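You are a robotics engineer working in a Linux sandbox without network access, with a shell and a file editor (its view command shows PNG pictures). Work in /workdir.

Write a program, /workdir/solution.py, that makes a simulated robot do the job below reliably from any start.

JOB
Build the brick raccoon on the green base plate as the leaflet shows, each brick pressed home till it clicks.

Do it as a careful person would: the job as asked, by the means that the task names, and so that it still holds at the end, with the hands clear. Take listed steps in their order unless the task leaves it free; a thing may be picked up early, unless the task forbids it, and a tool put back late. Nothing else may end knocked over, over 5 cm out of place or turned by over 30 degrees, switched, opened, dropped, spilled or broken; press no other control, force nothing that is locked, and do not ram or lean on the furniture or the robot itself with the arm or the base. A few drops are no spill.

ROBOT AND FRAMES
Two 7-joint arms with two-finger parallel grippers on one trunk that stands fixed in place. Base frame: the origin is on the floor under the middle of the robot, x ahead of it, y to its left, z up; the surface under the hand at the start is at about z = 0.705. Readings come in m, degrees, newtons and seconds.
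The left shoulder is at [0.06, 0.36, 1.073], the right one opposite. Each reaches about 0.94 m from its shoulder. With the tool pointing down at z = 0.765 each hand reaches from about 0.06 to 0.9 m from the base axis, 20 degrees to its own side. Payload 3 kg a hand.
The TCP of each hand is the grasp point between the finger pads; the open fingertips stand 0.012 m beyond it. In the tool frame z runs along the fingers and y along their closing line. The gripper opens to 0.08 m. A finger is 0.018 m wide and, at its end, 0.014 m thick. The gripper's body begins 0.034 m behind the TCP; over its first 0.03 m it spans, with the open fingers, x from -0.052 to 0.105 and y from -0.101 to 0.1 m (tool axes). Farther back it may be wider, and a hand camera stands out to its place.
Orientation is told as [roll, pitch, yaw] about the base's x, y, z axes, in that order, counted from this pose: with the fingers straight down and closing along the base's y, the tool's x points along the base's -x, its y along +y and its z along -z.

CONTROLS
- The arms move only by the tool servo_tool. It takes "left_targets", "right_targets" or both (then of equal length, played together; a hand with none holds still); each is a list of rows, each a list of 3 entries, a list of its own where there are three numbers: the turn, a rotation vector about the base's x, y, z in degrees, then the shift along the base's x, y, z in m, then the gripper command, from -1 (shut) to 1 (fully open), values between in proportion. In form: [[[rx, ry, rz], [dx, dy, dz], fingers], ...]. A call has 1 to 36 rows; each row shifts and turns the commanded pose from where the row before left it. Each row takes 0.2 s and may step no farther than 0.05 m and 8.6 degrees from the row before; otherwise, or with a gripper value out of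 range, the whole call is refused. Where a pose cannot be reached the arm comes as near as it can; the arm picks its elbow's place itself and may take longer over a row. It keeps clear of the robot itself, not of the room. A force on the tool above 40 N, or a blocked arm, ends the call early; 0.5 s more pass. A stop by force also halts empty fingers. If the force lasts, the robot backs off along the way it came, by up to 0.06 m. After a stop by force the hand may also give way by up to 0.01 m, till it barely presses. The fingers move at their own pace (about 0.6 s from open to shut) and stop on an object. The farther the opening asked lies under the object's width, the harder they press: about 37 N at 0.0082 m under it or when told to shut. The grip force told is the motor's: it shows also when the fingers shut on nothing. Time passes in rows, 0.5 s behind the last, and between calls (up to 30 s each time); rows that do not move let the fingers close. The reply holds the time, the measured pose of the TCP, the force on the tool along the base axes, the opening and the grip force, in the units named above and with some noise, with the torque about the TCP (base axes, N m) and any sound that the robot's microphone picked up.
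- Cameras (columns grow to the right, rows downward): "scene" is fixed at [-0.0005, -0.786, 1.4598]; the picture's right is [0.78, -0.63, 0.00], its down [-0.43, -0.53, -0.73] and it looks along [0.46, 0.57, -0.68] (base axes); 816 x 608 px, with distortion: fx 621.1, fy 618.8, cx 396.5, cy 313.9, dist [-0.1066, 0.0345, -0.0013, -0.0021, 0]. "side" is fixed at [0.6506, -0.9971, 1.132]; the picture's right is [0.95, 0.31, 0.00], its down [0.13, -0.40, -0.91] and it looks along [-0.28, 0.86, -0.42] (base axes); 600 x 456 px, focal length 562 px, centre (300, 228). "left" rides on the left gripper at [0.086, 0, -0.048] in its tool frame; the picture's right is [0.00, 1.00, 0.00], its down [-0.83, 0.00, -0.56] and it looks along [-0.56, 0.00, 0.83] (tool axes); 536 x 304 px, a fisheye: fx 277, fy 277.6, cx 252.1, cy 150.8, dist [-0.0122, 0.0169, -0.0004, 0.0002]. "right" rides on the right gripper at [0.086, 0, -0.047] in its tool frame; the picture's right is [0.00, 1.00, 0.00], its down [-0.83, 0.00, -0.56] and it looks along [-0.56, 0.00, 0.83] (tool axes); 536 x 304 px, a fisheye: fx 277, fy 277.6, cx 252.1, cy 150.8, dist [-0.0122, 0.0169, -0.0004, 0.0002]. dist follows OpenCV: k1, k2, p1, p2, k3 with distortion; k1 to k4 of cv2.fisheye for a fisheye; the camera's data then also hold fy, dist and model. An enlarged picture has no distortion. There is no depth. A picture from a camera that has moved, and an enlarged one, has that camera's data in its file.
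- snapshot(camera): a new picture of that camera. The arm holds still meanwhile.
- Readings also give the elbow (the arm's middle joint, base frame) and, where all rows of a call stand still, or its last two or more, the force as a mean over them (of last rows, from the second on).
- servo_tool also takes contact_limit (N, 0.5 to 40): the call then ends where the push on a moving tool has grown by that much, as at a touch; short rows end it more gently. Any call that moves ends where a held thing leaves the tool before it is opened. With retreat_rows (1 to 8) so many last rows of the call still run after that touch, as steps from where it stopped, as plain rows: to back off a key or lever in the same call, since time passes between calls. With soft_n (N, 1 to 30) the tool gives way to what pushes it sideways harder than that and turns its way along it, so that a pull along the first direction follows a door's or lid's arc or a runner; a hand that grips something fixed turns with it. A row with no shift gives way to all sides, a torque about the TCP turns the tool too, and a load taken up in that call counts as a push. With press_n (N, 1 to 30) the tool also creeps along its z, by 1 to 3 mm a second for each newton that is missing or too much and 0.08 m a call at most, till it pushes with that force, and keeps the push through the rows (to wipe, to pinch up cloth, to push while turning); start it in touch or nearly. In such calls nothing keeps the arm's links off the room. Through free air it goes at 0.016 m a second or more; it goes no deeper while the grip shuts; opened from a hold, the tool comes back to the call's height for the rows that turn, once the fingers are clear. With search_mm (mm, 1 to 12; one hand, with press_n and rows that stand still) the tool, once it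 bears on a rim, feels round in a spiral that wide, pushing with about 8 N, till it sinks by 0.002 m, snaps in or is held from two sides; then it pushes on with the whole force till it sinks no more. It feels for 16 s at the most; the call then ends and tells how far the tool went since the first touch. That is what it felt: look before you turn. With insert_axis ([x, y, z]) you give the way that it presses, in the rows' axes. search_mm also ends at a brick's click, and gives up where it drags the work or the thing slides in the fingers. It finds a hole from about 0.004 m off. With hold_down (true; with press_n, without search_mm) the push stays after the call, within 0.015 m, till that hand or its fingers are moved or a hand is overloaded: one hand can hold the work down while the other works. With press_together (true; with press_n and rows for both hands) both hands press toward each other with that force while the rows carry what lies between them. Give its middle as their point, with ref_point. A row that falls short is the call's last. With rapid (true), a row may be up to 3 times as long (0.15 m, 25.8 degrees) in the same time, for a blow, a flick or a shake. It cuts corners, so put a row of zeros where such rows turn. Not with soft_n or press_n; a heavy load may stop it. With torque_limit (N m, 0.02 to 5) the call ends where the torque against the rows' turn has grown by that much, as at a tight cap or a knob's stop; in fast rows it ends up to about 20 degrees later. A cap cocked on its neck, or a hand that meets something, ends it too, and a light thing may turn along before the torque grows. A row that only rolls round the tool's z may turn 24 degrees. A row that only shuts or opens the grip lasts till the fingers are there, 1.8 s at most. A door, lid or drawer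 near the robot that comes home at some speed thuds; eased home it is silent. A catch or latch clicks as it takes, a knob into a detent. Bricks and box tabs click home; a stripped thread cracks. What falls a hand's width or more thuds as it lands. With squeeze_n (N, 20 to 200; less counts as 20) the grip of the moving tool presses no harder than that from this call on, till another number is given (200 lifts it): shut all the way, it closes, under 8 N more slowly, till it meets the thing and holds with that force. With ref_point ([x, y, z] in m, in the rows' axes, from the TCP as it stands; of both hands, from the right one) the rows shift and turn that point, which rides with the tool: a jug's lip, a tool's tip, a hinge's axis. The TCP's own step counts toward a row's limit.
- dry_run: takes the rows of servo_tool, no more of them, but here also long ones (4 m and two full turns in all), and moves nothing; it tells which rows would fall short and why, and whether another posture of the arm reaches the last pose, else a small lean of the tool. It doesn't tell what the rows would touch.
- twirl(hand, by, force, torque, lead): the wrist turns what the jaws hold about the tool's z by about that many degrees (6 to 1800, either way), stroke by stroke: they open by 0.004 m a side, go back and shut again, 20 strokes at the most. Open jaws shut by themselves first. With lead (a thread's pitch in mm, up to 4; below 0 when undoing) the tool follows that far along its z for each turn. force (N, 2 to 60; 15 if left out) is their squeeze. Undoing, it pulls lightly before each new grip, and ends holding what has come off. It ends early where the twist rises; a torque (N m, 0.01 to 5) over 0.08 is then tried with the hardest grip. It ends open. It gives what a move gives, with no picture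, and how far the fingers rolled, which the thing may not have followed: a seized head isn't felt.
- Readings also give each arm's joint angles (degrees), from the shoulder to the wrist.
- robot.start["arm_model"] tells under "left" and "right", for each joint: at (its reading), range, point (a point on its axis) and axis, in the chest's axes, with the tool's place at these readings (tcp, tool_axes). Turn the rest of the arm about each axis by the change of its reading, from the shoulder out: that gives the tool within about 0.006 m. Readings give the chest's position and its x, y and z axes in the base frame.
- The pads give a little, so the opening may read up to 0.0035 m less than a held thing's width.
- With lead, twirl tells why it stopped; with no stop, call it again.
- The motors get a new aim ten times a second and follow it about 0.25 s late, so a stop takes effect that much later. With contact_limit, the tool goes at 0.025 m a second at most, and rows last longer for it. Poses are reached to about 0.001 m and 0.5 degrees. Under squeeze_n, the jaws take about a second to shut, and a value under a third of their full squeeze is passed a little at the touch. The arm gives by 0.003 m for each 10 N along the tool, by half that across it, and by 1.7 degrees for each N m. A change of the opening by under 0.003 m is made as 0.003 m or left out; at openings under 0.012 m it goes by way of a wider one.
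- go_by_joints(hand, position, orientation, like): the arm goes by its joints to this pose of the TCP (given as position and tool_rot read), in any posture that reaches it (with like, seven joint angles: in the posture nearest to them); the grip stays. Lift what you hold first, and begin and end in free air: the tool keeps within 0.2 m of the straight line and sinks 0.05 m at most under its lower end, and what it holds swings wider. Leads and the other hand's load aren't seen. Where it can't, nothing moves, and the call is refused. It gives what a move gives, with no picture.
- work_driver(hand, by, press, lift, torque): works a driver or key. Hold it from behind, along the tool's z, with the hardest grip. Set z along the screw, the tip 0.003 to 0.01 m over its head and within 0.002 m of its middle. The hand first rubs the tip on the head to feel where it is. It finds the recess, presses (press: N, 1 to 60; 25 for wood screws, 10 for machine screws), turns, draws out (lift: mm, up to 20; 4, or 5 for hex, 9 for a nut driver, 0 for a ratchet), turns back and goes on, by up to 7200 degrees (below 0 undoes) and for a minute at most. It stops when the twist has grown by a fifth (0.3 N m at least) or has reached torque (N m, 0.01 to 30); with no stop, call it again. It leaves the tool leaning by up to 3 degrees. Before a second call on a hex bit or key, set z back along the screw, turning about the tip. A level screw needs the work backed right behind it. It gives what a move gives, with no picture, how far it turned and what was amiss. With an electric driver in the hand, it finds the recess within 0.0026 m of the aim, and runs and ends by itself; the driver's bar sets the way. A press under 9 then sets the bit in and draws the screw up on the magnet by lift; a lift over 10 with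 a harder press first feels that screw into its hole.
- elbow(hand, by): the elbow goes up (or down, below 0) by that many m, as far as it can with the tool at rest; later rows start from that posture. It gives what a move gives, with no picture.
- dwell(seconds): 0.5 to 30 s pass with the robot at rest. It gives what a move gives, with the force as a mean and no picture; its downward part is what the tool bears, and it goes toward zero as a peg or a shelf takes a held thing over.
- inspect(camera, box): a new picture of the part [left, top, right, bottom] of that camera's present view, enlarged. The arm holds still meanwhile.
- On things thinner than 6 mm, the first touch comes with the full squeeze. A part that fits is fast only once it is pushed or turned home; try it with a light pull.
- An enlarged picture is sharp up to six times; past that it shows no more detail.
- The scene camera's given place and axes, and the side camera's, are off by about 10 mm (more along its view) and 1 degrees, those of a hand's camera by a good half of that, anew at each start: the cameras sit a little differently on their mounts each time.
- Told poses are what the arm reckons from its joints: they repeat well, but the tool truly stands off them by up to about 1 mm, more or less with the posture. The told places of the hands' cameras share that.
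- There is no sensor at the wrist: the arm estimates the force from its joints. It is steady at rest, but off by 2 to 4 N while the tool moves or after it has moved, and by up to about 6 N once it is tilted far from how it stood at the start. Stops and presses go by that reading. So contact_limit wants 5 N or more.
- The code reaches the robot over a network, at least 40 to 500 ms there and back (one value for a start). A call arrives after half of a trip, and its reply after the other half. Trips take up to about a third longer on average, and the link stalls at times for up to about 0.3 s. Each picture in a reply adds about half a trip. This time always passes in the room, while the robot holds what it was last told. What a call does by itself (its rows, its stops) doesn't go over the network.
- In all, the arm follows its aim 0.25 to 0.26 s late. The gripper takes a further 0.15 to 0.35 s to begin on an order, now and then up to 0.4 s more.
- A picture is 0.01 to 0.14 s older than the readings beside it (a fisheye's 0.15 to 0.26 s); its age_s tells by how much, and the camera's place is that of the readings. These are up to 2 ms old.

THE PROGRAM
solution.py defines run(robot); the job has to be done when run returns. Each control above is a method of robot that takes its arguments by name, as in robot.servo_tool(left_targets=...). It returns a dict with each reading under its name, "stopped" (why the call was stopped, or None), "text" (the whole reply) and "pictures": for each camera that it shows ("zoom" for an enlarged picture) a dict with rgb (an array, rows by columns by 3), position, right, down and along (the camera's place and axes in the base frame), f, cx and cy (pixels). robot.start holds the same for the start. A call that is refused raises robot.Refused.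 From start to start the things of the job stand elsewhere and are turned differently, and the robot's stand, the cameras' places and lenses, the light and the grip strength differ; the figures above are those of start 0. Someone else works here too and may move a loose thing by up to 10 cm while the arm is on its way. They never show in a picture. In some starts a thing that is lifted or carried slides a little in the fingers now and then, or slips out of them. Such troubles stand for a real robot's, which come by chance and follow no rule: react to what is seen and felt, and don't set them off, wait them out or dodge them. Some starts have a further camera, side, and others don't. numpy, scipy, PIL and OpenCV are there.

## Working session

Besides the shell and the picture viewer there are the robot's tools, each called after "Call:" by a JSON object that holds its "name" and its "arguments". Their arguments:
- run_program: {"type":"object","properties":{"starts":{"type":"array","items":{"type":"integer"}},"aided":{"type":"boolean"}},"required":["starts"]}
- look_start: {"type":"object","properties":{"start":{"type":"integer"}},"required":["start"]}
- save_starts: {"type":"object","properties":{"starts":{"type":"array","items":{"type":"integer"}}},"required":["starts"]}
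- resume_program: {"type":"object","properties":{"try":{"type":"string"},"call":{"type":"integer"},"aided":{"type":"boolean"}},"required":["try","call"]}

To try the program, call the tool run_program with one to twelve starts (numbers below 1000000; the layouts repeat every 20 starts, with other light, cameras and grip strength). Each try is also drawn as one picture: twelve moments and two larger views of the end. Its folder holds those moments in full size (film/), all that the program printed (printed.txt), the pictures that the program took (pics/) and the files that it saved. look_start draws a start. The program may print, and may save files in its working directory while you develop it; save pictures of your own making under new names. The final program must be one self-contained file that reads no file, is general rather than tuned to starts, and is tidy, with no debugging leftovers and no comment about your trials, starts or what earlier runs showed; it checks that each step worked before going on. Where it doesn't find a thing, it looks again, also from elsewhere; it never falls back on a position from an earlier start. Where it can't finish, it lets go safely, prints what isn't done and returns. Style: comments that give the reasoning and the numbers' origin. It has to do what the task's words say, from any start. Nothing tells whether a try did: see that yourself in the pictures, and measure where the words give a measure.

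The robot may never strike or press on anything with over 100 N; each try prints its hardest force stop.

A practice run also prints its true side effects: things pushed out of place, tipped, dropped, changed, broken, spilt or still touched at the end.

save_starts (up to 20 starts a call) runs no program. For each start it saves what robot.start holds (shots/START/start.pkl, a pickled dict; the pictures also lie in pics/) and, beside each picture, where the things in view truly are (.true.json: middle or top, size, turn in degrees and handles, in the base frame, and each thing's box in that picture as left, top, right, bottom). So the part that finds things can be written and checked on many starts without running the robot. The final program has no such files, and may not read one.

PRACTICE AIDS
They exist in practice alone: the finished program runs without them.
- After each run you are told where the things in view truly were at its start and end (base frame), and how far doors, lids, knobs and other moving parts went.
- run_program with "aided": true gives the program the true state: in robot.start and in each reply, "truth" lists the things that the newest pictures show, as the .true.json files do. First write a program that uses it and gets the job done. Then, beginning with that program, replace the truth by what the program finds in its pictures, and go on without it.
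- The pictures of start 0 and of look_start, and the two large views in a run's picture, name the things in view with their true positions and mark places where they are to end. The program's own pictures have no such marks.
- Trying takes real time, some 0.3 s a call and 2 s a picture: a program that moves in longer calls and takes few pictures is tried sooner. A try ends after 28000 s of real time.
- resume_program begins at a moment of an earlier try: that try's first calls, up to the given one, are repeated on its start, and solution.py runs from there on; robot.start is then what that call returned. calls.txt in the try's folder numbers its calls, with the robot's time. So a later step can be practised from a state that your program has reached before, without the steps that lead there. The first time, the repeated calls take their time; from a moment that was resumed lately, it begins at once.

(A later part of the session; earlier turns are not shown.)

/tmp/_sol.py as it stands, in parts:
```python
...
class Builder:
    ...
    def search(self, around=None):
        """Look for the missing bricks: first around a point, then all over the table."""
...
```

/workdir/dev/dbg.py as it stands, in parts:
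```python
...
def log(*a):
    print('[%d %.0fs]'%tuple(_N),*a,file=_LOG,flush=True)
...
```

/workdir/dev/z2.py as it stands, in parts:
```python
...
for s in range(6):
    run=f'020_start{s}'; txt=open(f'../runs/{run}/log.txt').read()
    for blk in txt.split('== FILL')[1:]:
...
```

```bash
cd /workdir && cat > dev/sum.py <<'E'
# usage: sum.py RUNPREFIX -> digest of each try's log
import sys,re,glob
for d in sorted(glob.glob('/workdir/runs/%s*'%sys.argv[1])):
    t=open(d+'/log.txt').read(); P=re.findall(r'PRESS (\w+) (\w+) (\w+) at \((.*?)\) (.*) drift',t)
    fm=lambda p:max(float(x.split('|')[1]) for x in p[4].split())
    print('==',d.split('/')[-1],'fills',t.count('== FILL'),'clicks',sum(p[0]=='True' for p in P),'blocked',sum(p[1]=='BLOCKED' for p in P),'taken-noclick',sum(p[0]=='False' and p[1]=='taken' for p in P),'shifts',t.count('SHIFT')//2,'elbow',t.count(' elbow '),'|',open(d+'/printed.txt').read().strip()[-300:])
    if len(sys.argv)>2: print('   F',[(p[2],int(fm(p))) for p in P if p[0]=='True'])
    for l in t.split('\n'):
        l=re.sub(r' \| stops so far: \d+, the hardest at \d+ N|stops so far: \d+, the hardest at \d+ N( \| )?','',l)
        if re.search(r'pop|thud|LOST|FOUND|pick False|Traceback|Error|stopped|out of reach|track .*None|TIPPED|SEARCH|PRESS False taken|FIRM|REGRIP|-> None|slid|DOUBT',l): print('   ',re.sub(' +',' ',l)[:230])
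        m=re.search(r'held q (\S+) \[(.*?)\] mm rot \[(.*?)\]',l)
        if m:
            a=[float(x) for x in m[2].split()]; r=[float(x) for x in m[3].split()]
            if float(m[1])<0.6 or max(map(abs,a))>2.2 or abs(r[1])>1: print('   ',re.sub(' +',' ',l)[:120])
E
python dev/sum.py 021 f
```

```text
== 021_start106 fills 20 clicks 20 blocked 1 taken-noclick 0 shifts 0 elbow 11 | 
   F [('2x3', 15), ('2x3', 15), ('2x2', 11), ('2x6', 22), ('2x2', 11), ('2x2', 12), ('2x2', 10), ('2x2', 12), ('2x2', 13), ('2x2', 10), ('slope', 10), ('slope', 14), ('slope', 13), ('2x6', 21), ('2x2', 12), ('2x2', 18), ('2x2', 11), ('2x6', 32), ('slope', 13), ('slope', 12)]
    [7 15s] elbow {'hand': 'left', 'by': 0.2} [22, 26, 15, 116, -15, 50, -14] [0.5088, 0.0275, 0.8539] left hand out of reach, approached as far as the arm can: row 1
    [22 43s] elbow {'hand': 'left', 'by': 0.2} [-4, -28, -16, 149, -8, 58, -14] [0.4199, 0.4998, 1.0494] left hand out of reach, approached as far as the arm can: row 1
    [68 165s] elbow {'hand': 'right', 'by': 0.2} [31, 38, 8, 113, -11, 27, -127] [0.5219, 0.0264, 0.7608] right hand out of reach, approached as far as the arm can: row 1
    [91 211s] elbow {'hand': 'left', 'by': 0.2} [44, 32, -11, 126, 16, 22, -74] [0.5188, 0.0753, 0.7604] left hand out of reach, approached as far as the arm can: row 1
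    [104 231s] elbow {'hand': 'left', 'by': 0.2} [-6, -27, -14, 149, -7, 58, -15] [0.4206, 0.4992, 1.0496] left hand out of reach, approached as far as the arm can: row 1
    [125 269s] elbow {'hand': 'right', 'by': 0.2} [2, -29, -22, 149, -12, 58, -10] [0.4206, -0.5006, 1.0498] right hand out of reach, approached as far as the arm can: row 1
    [149 319s] elbow {'hand': 'left', 'by': 0.2} [19, 32, 18, 118, -18, 31, -133] [0.514, -0.0048, 0.7999] left hand out of reach, approached as far as the arm can: row 1
    [257 512s] elbow {'hand': 'right', 'by': 0.2} [-8, -27, -12, 149, -6, 58, -16] [0.4196, -0.4995, 1.0507] right hand out of reach, approached as far as the arm can: row 1
    [277 548s] elbow {'hand': 'left', 'by': 0.2} [4, -29, -24, 149, -14, 59, -9] [0.4199, 0.5001, 1.0498] left hand out of reach, approached as far as the arm can: row 1
    [401 773s] elbow {'hand': 'right', 'by': 0.2} [-3, -28, -17, 148, -9, 58, -13] [0.4204, -0.4994, 1.0501] right hand out of reach, approached as far as the arm can: row 1
    [426 821s] elbow {'hand': 'left', 'by': 0.2} [21, 11, -16, 150, 11, 18, 81] [0.4845, 0.3343, 0.8184] left hand out of reach, approached as far as the arm can: row 1
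== 021_start107 fills 20 clicks 20 blocked 2 taken-noclick 0 shifts 1 elbow 13 | 
   F [('2x3', 14), ('2x3', 15), ('2x2', 11), ('2x6', 21), ('2x2', 12), ('2x2', 13), ('2x2', 11), ('2x2', 14), ('2x2', 14), ('2x2', 13), ('slope', 11), ('slope', 11), ('slope', 12), ('2x6', 20), ('2x2', 11), ('2x2', 12), ('2x2', 10), ('2x6', 34), ('slope', 13), ('slope', 30)]
    [38 107s] elbow {'hand': 'right', 'by': 0.2} [1, -29, -21, 149, -12, 59, -11] [0.4195, -0.5003, 1.0498] right hand out of reach, approached as far as the arm can: row 1
    [45 129s] elbow {'hand': 'left', 'by': 0.2} [32, 51, -12, 89, 15, 40, 1] [0.7048, 0.1065, 0.7609] left hand out of reach, approached as far as the arm can: row 1
    [63 153s] elbow {'hand': 'left', 'by': 0.2} [8, -30, -28, 149, -15, 59, -8] [0.4206, 0.5011, 1.0491] left hand out of reach, approached as far as the arm can: row 1
    [86 196s] elbow {'hand': 'right', 'by': 0.2} [5, -29, -25, 148, -14, 59, -9] [0.4212, -0.4997, 1.0505] right hand out of reach, approached as far as the arm can: row 1
    [213 421s] elbow {'hand': 'left', 'by': 0.2} [-14, 30, -11, 135, 21, 15, -17] [0.4884, 0.5988, 0.7504] left hand out of reach, approached as far as the arm can: row 1
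    [229 448s] elbow {'hand': 'left', 'by': 0.2} [-3, -28, -17, 149, -9, 58, -13] [0.4194, 0.5, 1.0502] left hand out of reach, approached as far as the arm can: row 1
    [255 502s] elbow {'hand': 'left', 'by': 0.2} [3, 47, 23, 89, -23, 47, -156] [0.7088, 0.0944, 0.8222] left hand out of reach, approached as far as the arm can: row 1
    [289 565s] held q 0.59 [ 0.82 0.06 -0.8 ] mm rot [ 0. -0. -0.] cpu 0.2
    [309 603s] elbow {'hand': 'left', 'by': 0.2} [10, 30, 13, 117, -12, 33, 21] [0.5992, 0.1177, 0.8185] left hand out of reach, approached as far as the arm can: row 1
    [322 622s] elbow {'hand': 'left', 'by': 0.2} [-12, 29, 14, 119, -12, 32, -79] [0.6417, 0.3399, 0.8194] left hand out of reach, approached as far as the arm can: row 1
    [363 691s] elbow {'hand': 'left', 'by': 0.2} [-7, 39, -18, 103, 18, 39, 49] [0.6491, 0.6314, 0.8138] left hand out of reach, approached as far as the arm can: row 1
    [390 748s] elbow {'hand': 'right', 'by': 0.2} [26, 52, 17, 71, -17, 57, -121] [0.648, 0.1081, 0.8565] right hand out of reach, approached as far as the arm can: row 1
    [409 787s] elbow {'hand': 'left', 'by': 0.2} [56, 46, -14, 101, 19, 35, 28] [0.5391, -0.0776, 0.7553] left hand out of reach, approached as far as the arm can: row 1
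    [436 826s] elbow {'hand': 'left', 'by': 0.2} [8, 23, -14, 131, 12, 26, 68] [0.5836, 0.434, 0.819] left hand out of reach, approached as far as the arm can: row 1
    [464 876s] held q 0.78 [-0.23 0.71 -0.5 ] mm rot [-0. -3.39 0.02] cpu 0.1
== 021_start108 fills 20 clicks 19 blocked 1 taken-noclick 4 shifts 4 elbow 30 | 
   F [('2x3', 17), ('2x3', 15), ('2x2', 11), ('2x6', 21), ('2x2', 11), ('2x2', 12), ('2x2', 15), ('2x2', 12), ('2x2', 10), ('2x2', 11), ('slope', 26), ('slope', 13), ('slope', 11), ('2x6', 21), ('2x2', 10), ('2x2', 11), ('2x2', 15), ('2x6', 29), ('slope', 15)]
    [7 16s] elbow {'hand': 'left', 'by': 0.2} [13, 22, 20, 123, -17, 47, -14] [0.5034, 0.0769, 0.8535] left hand out of reach, approached as far as the arm can: row 1
    [22 44s] elbow {'hand': 'left', 'by': 0.2} [-8, -27, -12, 149, -6, 58, -15] [0.4199, 0.4991, 1.0502] left hand out of reach, approached as far as the arm can: row 1
    [30 62s] elbow {'hand': 'right', 'by': 0.2} [19, 22, 18, 133, -4, 14, -26] [0.4826, -0.0038, 0.8355] right hand out of reach, approached as far as the arm can: row 1
    [82 181s] elbow {'hand': 'right', 'by': 0.2} [-7, -27, -13, 149, -7, 58, -15] [0.4202, -0.5006, 1.0486] right hand out of reach, approached as far as the arm can: row 1
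    [88 202s] elbow {'hand': 'left', 'by': 0.2} [4, 18, -27, 143, 23, 21, 12] [0.4749, 0.5655, 0.8142] left hand out of reach, approached as far as the arm can: row 1
    [138 296s] elbow {'hand': 'right', 'by': 0.2} [20, 36, 16, 116, -19, 29, -53] [0.5268, -0.0008, 0.7801] right hand out of reach, approached as far as the arm can: row 1
    [174 361s] SEARCH done, missing 0
    [176 381s] elbow {'hand': 'left', 'by': 0.2} [-1, 17, -21, 143, 18, 20, 17] [0.4738, 0.5653, 0.8145] left hand out of reach, approached as far as the arm can: row 1
    [240 508s] elbow {'hand': 'right', 'by': 0.2} [59, 35, -16, 109, 16, 36, 19] [0.5094, 0.0766, 0.8179] right hand out of reach, approached as far as the arm can: row 1
    [241 508s] held q 0.82 [-0.05 -0.11 3.35] mm rot [ 0. -0. -0.] cpu 0.2
    [256 532s] elbow {'hand': 'right', 'by': 0.2} [5, -29, -25, 148, -14, 59, -9] [0.4206, -0.5001, 1.0503] right hand out of reach, approached as far as the arm can: row 1
    [263 550s] elbow {'hand': 'left', 'by': 0.2} [0, 23, 27, 134, -23, 26, -29] [0.5022, 0.1091, 0.8183] left hand out of reach, approached as far as the arm can: row 1
    [282 594s] elbow {'hand': 'right', 'by': 0.2} [65, 30, -18, 136, 32, 17, -121] [0.4239, -0.0429, 0.7542] right hand out of reach, approached as far as the arm can: row 1
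    [288 606s] elbow {'hand': 'right', 'by': 0.2} [0, -29, -21, 149, -11, 58, -11] [0.4201, -0.499, 1.0499] right hand out of reach, approached as far as the arm can: row 1
    [290 612s] elbow {'hand': 'left', 'by': 0.2} [22, 27, 23, 127, -22, 29, -67] [0.4257, -0.0423, 0.8133] left hand out of reach, approached as far as the arm can: row 1
    [293 617s] elbow {'hand': 'left', 'by': 0.2} [39, 34, 6, 125, -10, 20, -74] [0.4239, -0.0436, 0.7494] left hand out of reach, approached as far as the arm can: row 1
    [312 648s] elbow {'hand': 'left', 'by': 0.2} [16, 17, -16, 140, 12, 22, 30] [0.5392, 0.3824, 0.8194] left hand out of reach, approached as far as the arm can: row 1
    [403 814s] elbow {'hand': 'left', 'by': 0.2} [-119, -21, 159, 159, 91, 7, -21] [0.3286, 0.2621, 0.7496] left hand out of reach, approached as far as the arm can: row 1
    [407 822s] elbow {'hand': 'left', 'by': 0.2} [-111, -25, 154, 148, 50, 13, -20] [0.4014, 0.139, 0.7595] left hand out of reach, approached as far as the arm can: row 1
    [413 830s] elbow {'hand': 'left', 'by': 0.2} [-97, -16, 137, 150, 35, 20, -9] [0.4112, 0.1374, 0.8144] left hand out of reach, approached as far as the arm can: row 1
    [416 835s] elbow {'hand': 'left', 'by': 0.2} [-114, -27, 156, 145, 51, 13, -22] [0.411, 0.1372, 0.7492] left hand out of reach, approached as far as the arm can: row 1
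    [420 843s] elbow {'hand': 'left', 'by': 0.2} [-112, -24, 147, 124, 22, 35, -57] [0.5204, 0.0455, 0.8567] left hand out of reach, approached as far as the arm can: row 1
    [436 868s] elbow {'hand': 'left', 'by': 0.2} [-139, -23, 154, 153, 65, 10, -138] [0.4184, 0.3539, 0.755] left hand out of reach, approached as far as the arm can: row 1
    [440 877s] elbow {'hand': 'left', 'by': 0.2} [-119, -17, 152, 130, 14, 34, -54] [0.5129, 0.0793, 0.8756] left hand out of reach, approached as far as the arm can: row 1
    [457 903s] elbow {'hand': 'left', 'by': 0.2} [-162, -26, 144, 132, 32, 28, -46] [0.5389, 0.5442, 0.8146] left hand out of reach, approached as far as the arm can: row 1
    [460 908s] elbow {'hand': 'left', 'by': 0.2} [-163, -38, 148, 128, 48, 26, -57] [0.5385, 0.5436, 0.7493] left hand out of reach, approached as far as the arm can: row 1
    [464 917s] elbow {'hand': 'left', 'by': 0.2} [-145, -28, 157, 137, 34, 18, 24] [0.5321, 0.3028, 0.7645] left hand out of reach, approached as far as the arm can: row 1
    [465 917s] held q 0.80 [-0.64 -0.67 3.41] mm rot [-0. -0. 0.02] cpu 0.2
    [470 930s] elbow {'hand': 'left', 'by': 0.2} [-142, -18, 152, 141, 21, 23, -146] [0.5313, 0.3026, 0.8207] left hand out of reach, approached as far as the arm can: row 1
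    [473 934s] elbow {'hand': 'left', 'by': 0.2} [-145, -30, 158, 137, 37, 18, -157] [0.5318, 0.3028, 0.7544] left hand out of reach, approached as far as the arm can: row 1
    [477 943s] elbow {'hand': 'left', 'by': 0.2} [-95, -17, 126, 134, 23, 37, -63] [0.5052, 0.1095, 0.8949] left hand out of reach, approached as far as the arm can: row 1
    [490 964s] elbow {'hand': 'left', 'by': 0.2} [-161, 34, 142, 148, -23, 61, -2] [0.4197, 0.4999, 1.0496] left hand out of reach, approached as far as the arm can: row 1
    [529 1018s] servo right 2 {} pos [0.5223, 0.0477, 0.8635] F [-1.9, 1.7, -1.7] w 0.031 stopped in row 2 (right hand): the force on the tool passed its limit at 40 N (the readings are from after the stop); the commanded pose is now 
    [530 1020s] PRESS False taken slope at (0.3 -0.3) 0.6|-3 -0.6|-1 -0.8|3 -0.9|6 -0.9|13 -0.9|16 -0.9|19 -1.0|24 -1.2|27 -1.3|28 -1.4|33 -1.8|34 -1.9|35 -1.9|-2 -1.9|-3 drift (0.0 -1.7)
    [549 1043s] PRESS False taken slope at (0.2 0.1) -0.6|-4 -2.2|-0 -2.2|4 -2.3|8 -2.3|13 -2.0|15 -2.0|20 -2.0|25 -2.1|30 -2.2|31 -2.2|33 -6.3|28 -6.4|32 -6.4|33 -6.4|35 -6.4|2 drift (-0.5 -1.6)
    [566 1065s] PRESS False taken slope at (-0.0 -0.0) -0.0|-2 -2.8|-2 -4.3|-1 -6.8|-1 -7.3|4 -7.3|8 -7.3|12 -7.3|15 -7.4|20 -7.5|25 -7.5|29 -7.6|30 -7.7|32 -7.7|-0 drift (-0.3 -0.3)
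    [582 1085s] PRESS False taken slope at (-0.0 -0.0) -0.1|-1 -1.7|-1 -4.6|-1 -6.2|-1 -7.8|3 -7.8|5 -7.9|9 -7.9|15 -7.8|19 -7.9|22 -8.0|25 -8.0|30 -8.0|-1 drift (-0.2 -0.7)
    [587 1095s] elbow {'hand': 'right', 'by': 0.2} [0, -28, -20, 148, -11, 59, -12] [0.4208, -0.5003, 1.0507] right hand out of reach, approached as far as the arm can: row 1
== 021_start109 fills 20 clicks 20 blocked 1 taken-noclick 0 shifts 2 elbow 12 | 
   F [('2x3', 15), ('2x3', 13), ('2x2', 9), ('2x6', 20), ('2x2', 10), ('2x2', 13), ('2x2', 10), ('2x2', 11), ('2x2', 9), ('2x2', 10), ('slope', 10), ('slope', 10), ('slope', 10), ('2x6', 19), ('2x2', 12), ('2x2', 10), ('2x2', 10), ('2x6', 32), ('slope', 16), ('slope', 10)]
    [9 19s] elbow {'hand': 'left', 'by': 0.2} [-4, 34, 22, 110, 12, 36, -7] [0.6509, 0.14, 0.84] left hand out of reach, approached as far as the arm can: row 1
    [92 215s] SEARCH done, missing 0
    [113 265s] elbow {'hand': 'right', 'by': 0.2} [-9, -27, -11, 149, -6, 57, -15] [0.4199, -0.4999, 1.0497] right hand out of reach, approached as far as the arm can: row 1
    [120 283s] elbow {'hand': 'left', 'by': 0.2} [40, 50, -19, 89, 21, 44, 0] [0.6966, 0.0784, 0.7837] left hand out of reach, approached as far as the arm can: row 1
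    [157 342s] elbow {'hand': 'left', 'by': 0.2} [52, 31, -18, 118, 18, 32, 36] [0.5523, 0.0417, 0.8142] left hand out of reach, approached as far as the arm can: row 1
    [235 474s] elbow {'hand': 'left', 'by': 0.2} [-9, -27, -11, 149, -5, 58, -16] [0.4199, 0.4991, 1.05] left hand out of reach, approached as far as the arm can: row 1
    [258 518s] elbow {'hand': 'right', 'by': 0.2} [-20, -26, -1, 149, 0, 57, -21] [0.4208, -0.4994, 1.0492] right hand out of reach, approached as far as the arm can: row 1
    [292 586s] elbow {'hand': 'right', 'by': 0.2} [0, 31, 21, 117, -20, 34, -55] [0.6089, -0.1445, 0.8192] right hand out of reach, approached as far as the arm can: row 1
    [295 594s] elbow {'hand': 'right', 'by': 0.2} [12, 38, 8, 115, -12, 26, -59] [0.6082, -0.1442, 0.7552] right hand out of reach, approached as far as the arm can: row 1
    [315 626s] elbow {'hand': 'right', 'by': 0.2} [-5, 37, 14, 106, -13, 38, -140] [0.6928, -0.2676, 0.82] right hand out of reach, approached as far as the arm can: row 1
    [392 762s] held q 0.89 [-0.16 0.27 3.22] mm rot [ 0. -0. -0.] cpu 0.2
    [406 785s] elbow {'hand': 'left', 'by': 0.2} [1, -28, -21, 148, -12, 59, -11] [0.421, 0.4992, 1.0503] left hand out of reach, approached as far as the arm can: row 1
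    [413 802s] elbow {'hand': 'right', 'by': 0.2} [21, 54, 21, 70, -20, 58, -123] [0.6687, 0.0847, 0.8568] right hand out of reach, approached as far as the arm can: row 1
    [414 802s] held q 0.83 [-0.03 0.55 3.07] mm rot [ 0. -0. 0.] cpu 0.2
    [504 962s] elbow {'hand': 'left', 'by': 0.2} [7, -30, -27, 148, -15, 59, -8] [0.4198, 0.4997, 1.0499] left hand out of reach, approached as far as the arm can: row 1
== 021_start110 fills 20 clicks 20 blocked 0 taken-noclick 2 shifts 0 elbow 12 | 
   F [('2x3', 17), ('2x3', 16), ('2x2', 11), ('2x6', 28), ('2x2', 13), ('2x2', 12), ('2x2', 9), ('2x2', 16), ('2x2', 11), ('2x2', 15), ('slope', 12), ('slope', 13), ('slope', 11), ('2x6', 22), ('2x2', 11), ('2x2', 14), ('2x2', 12), ('2x6', 34), ('slope', 13), ('slope', 14)]
    [9 18s] elbow {'hand': 'left', 'by': 0.2} [3, 35, 20, 108, 13, 36, -5] [0.6342, 0.0768, 0.8394] left hand out of reach, approached as far as the arm can: row 1
    [22 41s] elbow {'hand': 'left', 'by': 0.2} [-3, -28, -17, 149, -9, 58, -13] [0.42, 0.4993, 1.0499] left hand out of reach, approached as far as the arm can: row 1
    [83 189s] elbow {'hand': 'right', 'by': 0.2} [-1, -28, -19, 149, -10, 58, -12] [0.4193, -0.4989, 1.0494] right hand out of reach, approached as far as the arm can: row 1
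    [90 206s] elbow {'hand': 'left', 'by': 0.2} [17, 42, 12, 107, -15, 31, 13] [0.6033, 0.0513, 0.7612] left hand out of reach, approached as far as the arm can: row 1
    [105 229s] elbow {'hand': 'left', 'by': 0.2} [0, 26, 4, 142, -10, 11, -75] [0.5172, 0.303, 0.7551] left hand out of reach, approached as far as the arm can: row 1
    [146 292s] elbow {'hand': 'left', 'by': 0.2} [6, -30, -26, 149, -15, 59, -8] [0.419, 0.5001, 1.0497] left hand out of reach, approached as far as the arm can: row 1
    [153 308s] elbow {'hand': 'right', 'by': 0.2} [19, 51, 14, 82, -15, 47, -113] [0.6761, 0.0134, 0.7988] right hand out of reach, approached as far as the arm can: row 1
    [187 361s] elbow {'hand': 'right', 'by': 0.2} [-8, -27, -12, 149, -6, 58, -15] [0.4195, -0.4996, 1.0489] right hand out of reach, approached as far as the arm can: row 1
    [193 379s] elbow {'hand': 'left', 'by': 0.2} [-5, 32, -6, 130, 11, 17, -20] [0.5653, 0.4849, 0.7492] left hand out of reach, approached as far as the arm can: row 1
    [251 482s] elbow {'hand': 'left', 'by': 0.2} [0, -28, -20, 149, -11, 59, -11] [0.4194, 0.5008, 1.0498] left hand out of reach, approached as far as the arm can: row 1
    [293 561s] elbow {'hand': 'left', 'by': 0.2} [-2, 33, -10, 113, 9, 34, -1] [0.6527, 0.5026, 0.8134] left hand out of reach, approached as far as the arm can: row 1
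    [420 782s] PRESS False taken 2x6 at (0.4 0.1) 3.4|7 3.3|10 3.2|15 3.1|19 3.0|22 2.9|25 2.7|27 2.4|29 1.6|30 1.5|32 1.3|34 1.2|36 1.1|36 1.1|3 drift (0.8 -0.7)
    [440 805s] PRESS False taken 2x6 at (0.5 -0.3) 0.7|2 0.9|6 0.8|9 0.8|13 0.8|15 0.8|19 0.7|24 0.6|27 0.5|28 -0.8|30 -1.8|27 -2.7|28 -2.8|30 -2.8|32 -5.3|32 -5.3|33 -5.2|3 drift (0.8 -0.9)
    [503 905s] elbow {'hand': 'left', 'by': 0.2} [0, -29, -21, 149, -11, 58, -12] [0.4205, 0.4994, 1.0501] left hand out of reach, approached as far as the arm can: row 1
== 021_start111 fills 20 clicks 20 blocked 2 taken-noclick 0 shifts 3 elbow 10 | 
   F [('2x3', 15), ('2x3', 15), ('2x2', 10), ('2x6', 27), ('2x2', 12), ('2x2', 18), ('2x2', 11), ('2x2', 11), ('2x2', 11), ('2x2', 12), ('slope', 14), ('slope', 9), ('slope', 19), ('2x6', 20), ('2x2', 13), ('2x2', 12), ('2x2', 13), ('2x6', 33), ('slope', 12), ('slope', 14)]
    [83 190s] elbow {'hand': 'left', 'by': 0.2} [50, 40, -14, 100, 13, 40, 36] [0.5825, -0.048, 0.8143] left hand out of reach, approached as far as the arm can: row 1
    [102 222s] elbow {'hand': 'left', 'by': 0.2} [0, -28, -20, 149, -11, 58, -11] [0.4205, 0.4993, 1.051] left hand out of reach, approached as far as the arm can: row 1
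    [108 241s] servo right 13 {} pos [0.613, -0.0086, 0.762] F [0.5, 2.6, -0.2] w 0.0 stopped in row 8 (right hand): the held thing left the tool; the commanded pose is now the measured one
    [110 245s] SEARCH done, missing 0
    [110 245s] LOST handled
    [134 300s] elbow {'hand': 'right', 'by': 0.2} [-3, -28, -17, 149, -9, 58, -13] [0.419, -0.4995, 1.0494] right hand out of reach, approached as far as the arm can: row 1
    [167 354s] elbow {'hand': 'left', 'by': 0.2} [6, -30, -26, 149, -14, 59, -9] [0.4197, 0.4997, 1.0494] left hand out of reach, approached as far as the arm can: row 1
    [191 397s] elbow {'hand': 'right', 'by': 0.2} [6, -30, -26, 148, -15, 59, -8] [0.4202, -0.5, 1.0493] right hand out of reach, approached as far as the arm can: row 1
    [263 533s] elbow {'hand': 'left', 'by': 0.2} [6, 35, 9, 121, -14, 23, -102] [0.5962, 0.1875, 0.7553] left hand out of reach, approached as far as the arm can: row 1
    [288 577s] held q 0.56 [-0. 0.54 0.04] mm rot [-0. -0. 0.01] cpu 0.2
    [311 618s] elbow {'hand': 'right', 'by': 0.2} [-10, -27, -10, 149, -6, 57, -16] [0.4197, -0.4997, 1.0502] right hand out of reach, approached as far as the arm can: row 1
    [318 634s] held q 0.88 [ 2.96 -0.19 -3.07] mm rot [ 0. -3.74 -0. ] cpu 0.2
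    [319 637s] servo left 2 {'contact_limit': 8} pos [0.638, 0.24, 0.7256] F [0.6, 0.9, -0.4] w 0.0311 stopped in row 2 (left hand): the force on the tool changed by as much as was asked; the commanded pose now lies on the row's line,
    [330 662s] held q 0.58 [ 0.53 -0.24 -0.29] mm rot [ 0. 0. -0.] cpu 0.2
    [465 894s] elbow {'hand': 'right', 'by': 0.2} [0, -28, -20, 149, -11, 58, -11] [0.4207, -0.5001, 1.0502] right hand out of reach, approached as far as the arm can: row 1
    [519 989s] elbow {'hand': 'right', 'by': 0.2} [6, -30, -26, 149, -14, 59, -9] [0.4198, -0.4996, 1.0491] right hand out of reach, approached as far as the arm can: row 1
    [542 1030s] elbow {'hand': 'left', 'by': 0.2} [6, -30, -26, 148, -15, 59, -9] [0.4195, 0.4987, 1.0504] left hand out of reach, approached as far as the arm can: row 1
```

View /workdir/runs/021_start108/film.png

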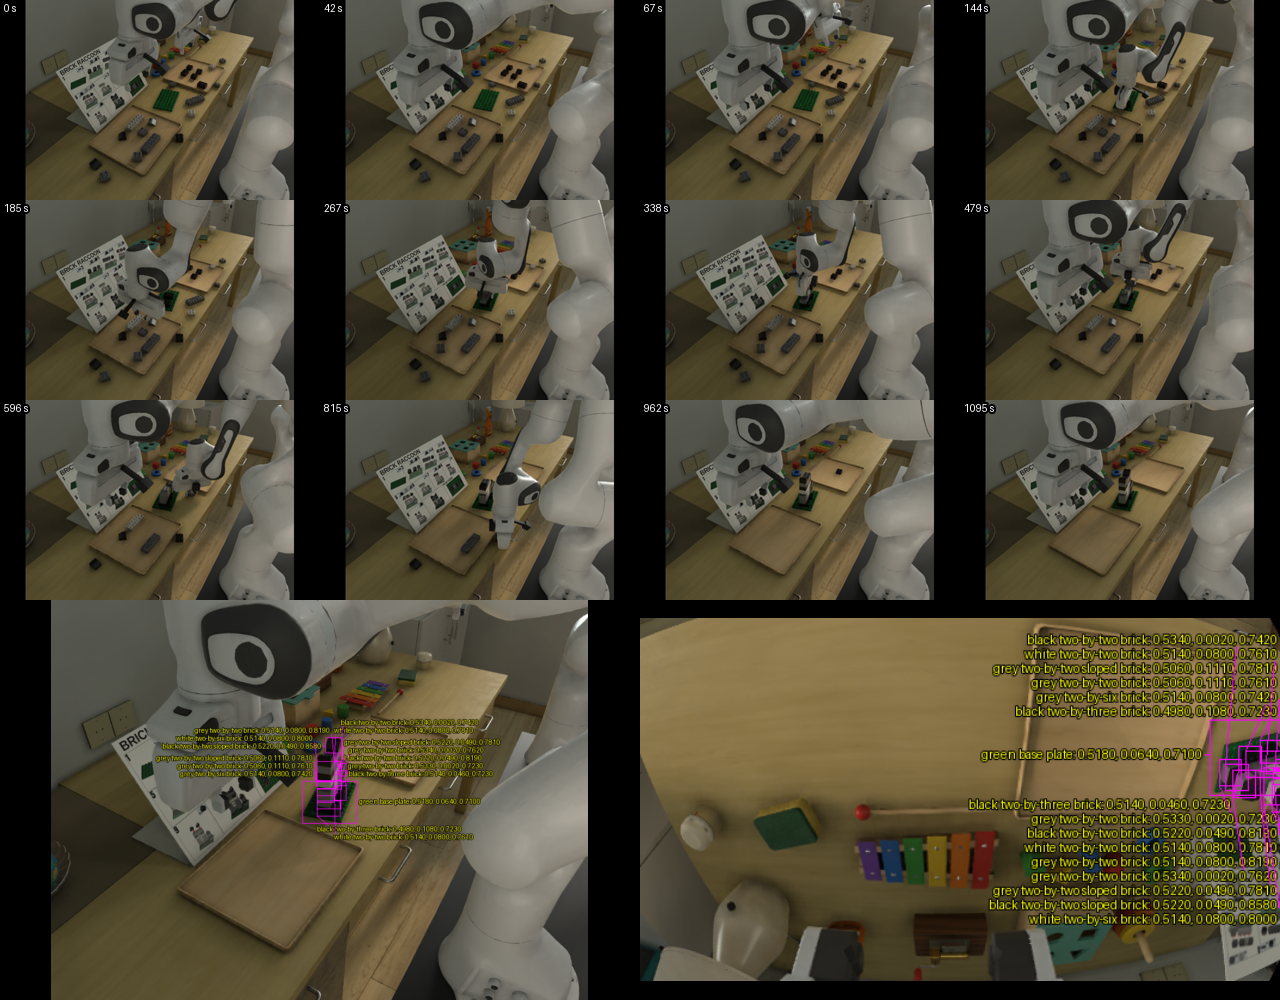

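```bash
cd /workdir && ls && ls src dev && wc -l src/*.py && cat src/40_arm.py
```

```text
dev
mk.sh
pics
runs
shots
solution.py
src
start0
view
dev:
dbg.py
dv.py
e1.py
e2.py
e3.py
e4.py
e5.py
e6.py
e7.py
explib.py
mont.py
res.py
rp.py
show.sh
stats.py
sum.py
sv.py
t1.py
t10.py
t11.py
t2.py
t3.py
t4.py
t5.py
t6.py
t7.py
t8.py
t9.py
z1.py
z2.py

src:
10_geometry.py
12_raccoon.py
20_vision.py
22_search.py
24_bricks.py
26_table.py
30_scene.py
40_arm.py
50_plan.py
60_build.py
  128 src/10_geometry.py
   29 src/12_raccoon.py
  196 src/20_vision.py
  115 src/22_search.py
  168 src/24_bricks.py
   76 src/26_table.py
  147 src/30_scene.py
  171 src/40_arm.py
  220 src/50_plan.py
  388 src/60_build.py
 1638 total


FINGERS_DOWN = np.diag([-1.0, 1.0, -1.0])
WIDEST = 0.08
SHUT = 0.0


def tool_pose(place, yaw=0.0, pitch=0.0, roll=0.0):
    """A pose of the TCP; the angles count from fingers down, as in the readings."""
    return pose(place, Rotation.from_euler("xyz", [roll, pitch, yaw], degrees=True).as_matrix() @ FINGERS_DOWN)


def heading_of(tool):
    """Yaw of a tool pose, taken from its closing line, which stays level when the hand pitches."""
    return float(np.degrees(np.arctan2(-tool[0, 1], tool[1, 1])))


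class Link:
    """Makes the robot's calls and counts the sounds that their replies tell of."""

    def __init__(self, robot):
        self.robot, self.start, self.sounds = robot, robot.start, collections.Counter()

    def call(self, name, **arguments):
        reply = getattr(self.robot, name)(**arguments)
        for heard in re.findall(r"heard:.*", reply["text"]):
            self.sounds.update(re.findall(r"click|pop|thud", heard))
        return reply


class Arm:
    """One arm with its gripper and camera. The rows of servo_tool build on the commanded pose, kept in `aim`."""

    def __init__(self, link, side):
        self.link, self.side, self.reply = link, side, link.start
        self.sign = 1 if side == "left" else -1
        self.lens = link.start["pictures"][side]
        self.mount = inverse(self.tool) @ camera_pose(self.lens)
        self.correction = np.eye(4)
        self.opening = WIDEST
        self.aim = self.tool
        joints = link.start["arm_model"][side]
        points = np.array(joints["point"])
        self.shoulder = np.array(link.start["chest position"]) + points[0]
        self.stretch = norm(points[3] - points[1]) + norm(points[4] - points[3])
        to_wrist = points[4] - joints["tcp"]
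        self.wrist_behind = -float(to_wrist @ joints["tool_axes"][2])
        self.wrist_aside = float(np.sqrt(to_wrist @ to_wrist - self.wrist_behind ** 2))

    @property
    def tool(self):
        roll, pitch, yaw = self.reply[self.side + "_tool_rot"]
        return tool_pose(self.reply[self.side + "_position"], yaw, pitch, roll)

    @property
    def width(self):
        return self.reply[self.side + "_grip_width"]

    @property
    def force(self):
        return np.array(self.reply[self.side + "_ft_force"])

    def slack(self, tool):
        """By how much the wrist stays within the stretched arm's length at this pose."""
        apart = tool[:3, 3] - self.wrist_behind * tool[:3, 2] - self.shoulder
        along = apart @ tool[:3, 2]
        return self.stretch - np.hypot(along, norm(apart - along * tool[:3, 2]) - self.wrist_aside)

    def bearing(self, place):
        return float(np.degrees(np.arctan2(*(place - self.shoulder)[1::-1])))

    def twist(self, tool):
        """The last joint's angle at this pose, counted from the middle of its range (-209 to 119 degrees)."""
        return wrap(heading_of(tool) - self.bearing(tool[:3, 3]) + 45 * self.sign)

    def reaches(self, tool):
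        """The last joint has 164 degrees each way, of which 20 are left for the elbow's swing."""
        return self.slack(tool) > 12 * MM and abs(self.twist(tool)) < 144

    def drawn_in(self, tool):
        """The pose, moved toward the shoulder as far as it takes to be reached at ease."""
        inward = unit((self.shoulder - tool[:3, 3]) * [1, 1, 0])
        for _ in range(60):
            if self.slack(tool) > 25 * MM:
                break
            tool = pose(inward * 0.01) @ tool
        return tool

    def between(self, start, end, pace):
        """Poses along a straight way, turning the way round that keeps the last joint within its range."""
        yaw = heading_of(start)
        sweep = self.twist(end) - self.twist(start) + wrap(self.bearing(end[:3, 3]) - self.bearing(start[:3, 3]))
        lean = turn_vector(turn(UP, -yaw - sweep) @ end[:3, :3] @ start[:3, :3].T @ turn(UP, yaw))
        shift = end[:3, 3] - start[:3, 3]
        count = int(max(1, np.ceil(norm(shift) / pace), np.ceil((abs(sweep) + norm(lean)) / 8.0)))
        return [pose(start[:3, 3] + share * shift,
                     turn(UP, yaw + share * sweep) @ turn(lean, share) @ turn(UP, -yaw) @ start[:3, :3])
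                for share in np.arange(1, count + 1) / count]

    def follow(self, poses, pushing=False, **options):
        """Play the poses as rows; False if the arm was stopped or fell short."""
        for first in range(0, len(poses), 36):
            rows = []
            for T in poses[first:first + 36]:
                rows.append([turn_vector(T[:3, :3] @ self.aim[:3, :3].T).round(5).tolist(),
                             (T[:3, 3] - self.aim[:3, 3]).round(7).tolist(), 2 * self.opening / WIDEST - 1])
                self.aim = T
            self.reply = self.link.call("servo_tool", **{self.side + "_targets": rows}, **options)
            miss = 0.0 if pushing else norm((self.tool - self.aim)[:3, 3])
            if self.reply["stopped"] or "commanded pose is now" in self.reply["text"] or miss > 6 * MM:
                self.aim = self.tool        # the next rows build on where the arm has got to
                return False
            # The joints move in ticks that scatter the TCP by about 0.3 mm round its command. Making up for
            # each miss in full would double that, so small misses go into a running mean.
            if not pushing:
                self.aim = blend(self.aim, self.tool, 1.0 if miss > 1.5 * MM else 0.35)
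        return True

    def go(self, *targets, opening=None, pace=0.04, rest=1, **options):
        """Straight ways through the targets, at `pace` m a row, with `rest` still rows to settle."""
        self.opening = self.opening if opening is None else opening
        poses = [self.aim]
        for target in targets:
            poses += self.between(poses[-1], target, pace)
        return self.follow(poses[1:] + poses[-1:] * rest, **options)

    def home_in(self, target, tolerance, tries):
        """Go to a pose close by, anew while the TCP stands farther beside it than the tolerance."""
        for _ in range(tries):
            if norm((self.tool - target)[:2, 3]) < tolerance and norm((self.tool - target)[:3, 3]) < 1.0 * MM:
                break
            self.go(target)

    def raise_elbow(self):
        """Left alone, the elbow drifts sideways from move to move, till a joint of the shoulder is at its end."""
        sideways = unit(np.cross(UP, self.tool[:3, 3] - self.wrist_behind * self.tool[:3, 2] - self.shoulder))
        if abs((self.reply[self.side + "_elbow"] - self.shoulder) @ sideways) > 0.06:
            self.reply = self.link.call("elbow", hand=self.side, by=0.2)

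    def fingers(self):
        """The fingers as they stand now, as solids that hide things from the camera."""
        half = self.width / 2
        spans = [(-0.01, 0.0095, half - 0.5 * MM, half + 0.016), (-0.04, -0.008, half + 0.004, half + 0.028)]
        return [(block((-0.011, min(sign * a, sign * b), low), (0.011, max(sign * a, sign * b), high)), self.tool)
                for low, high, a, b in spans for sign in (1, -1)]

    def look(self, point, radius):
        """An enlarged picture with the point in its middle and `radius` round it."""
        sight = carry(inverse(self.tool @ self.mount @ self.correction), point)
        depth = max(sight[2], 0.02)
        reply = self.link.call("inspect", camera=self.side, box=zoom_box(self.lens, sight[:2] / depth, radius / depth))
        return View(reply["pictures"]["zoom"], self.correction)


def zoom_box(lens, middle, half):
    """The fisheye box whose enlargement is the square round `middle` (both as tangents of the view angle).

    The enlargement is the smallest undistorted square about the box, so a flat box sets it by its width.
    """
    rows, columns = lens["rgb"].shape[:2]
    matrix = np.array([[lens["f"], 0, lens["cx"]], [0, lens["fy"], lens["cy"]], [0, 0, 1]])

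    def misses(box):
        grid = np.array([[(x, box[2] + y) for x in np.linspace(box[0], box[1], 5) for y in (-8, 8)]])
        flat = cv2.fisheye.undistortPoints(grid, matrix, np.asarray(lens["dist"], float))[0]
        low, high = flat.min(0), flat.max(0)
        return [low[0] - middle[0] + half, high[0] - middle[0] - half, (low[1] + high[1]) / 2 - middle[1]]

    left, right, row = least_squares(misses, [columns * 0.4, columns * 0.6, rows / 2], diff_step=1e-3,
                                     bounds=([0, 40, 8], [columns - 40, columns, rows - 8])).x
    return [int(min(left, right - 30)), int(row - 8), int(np.ceil(right)), int(row + 8)]
```

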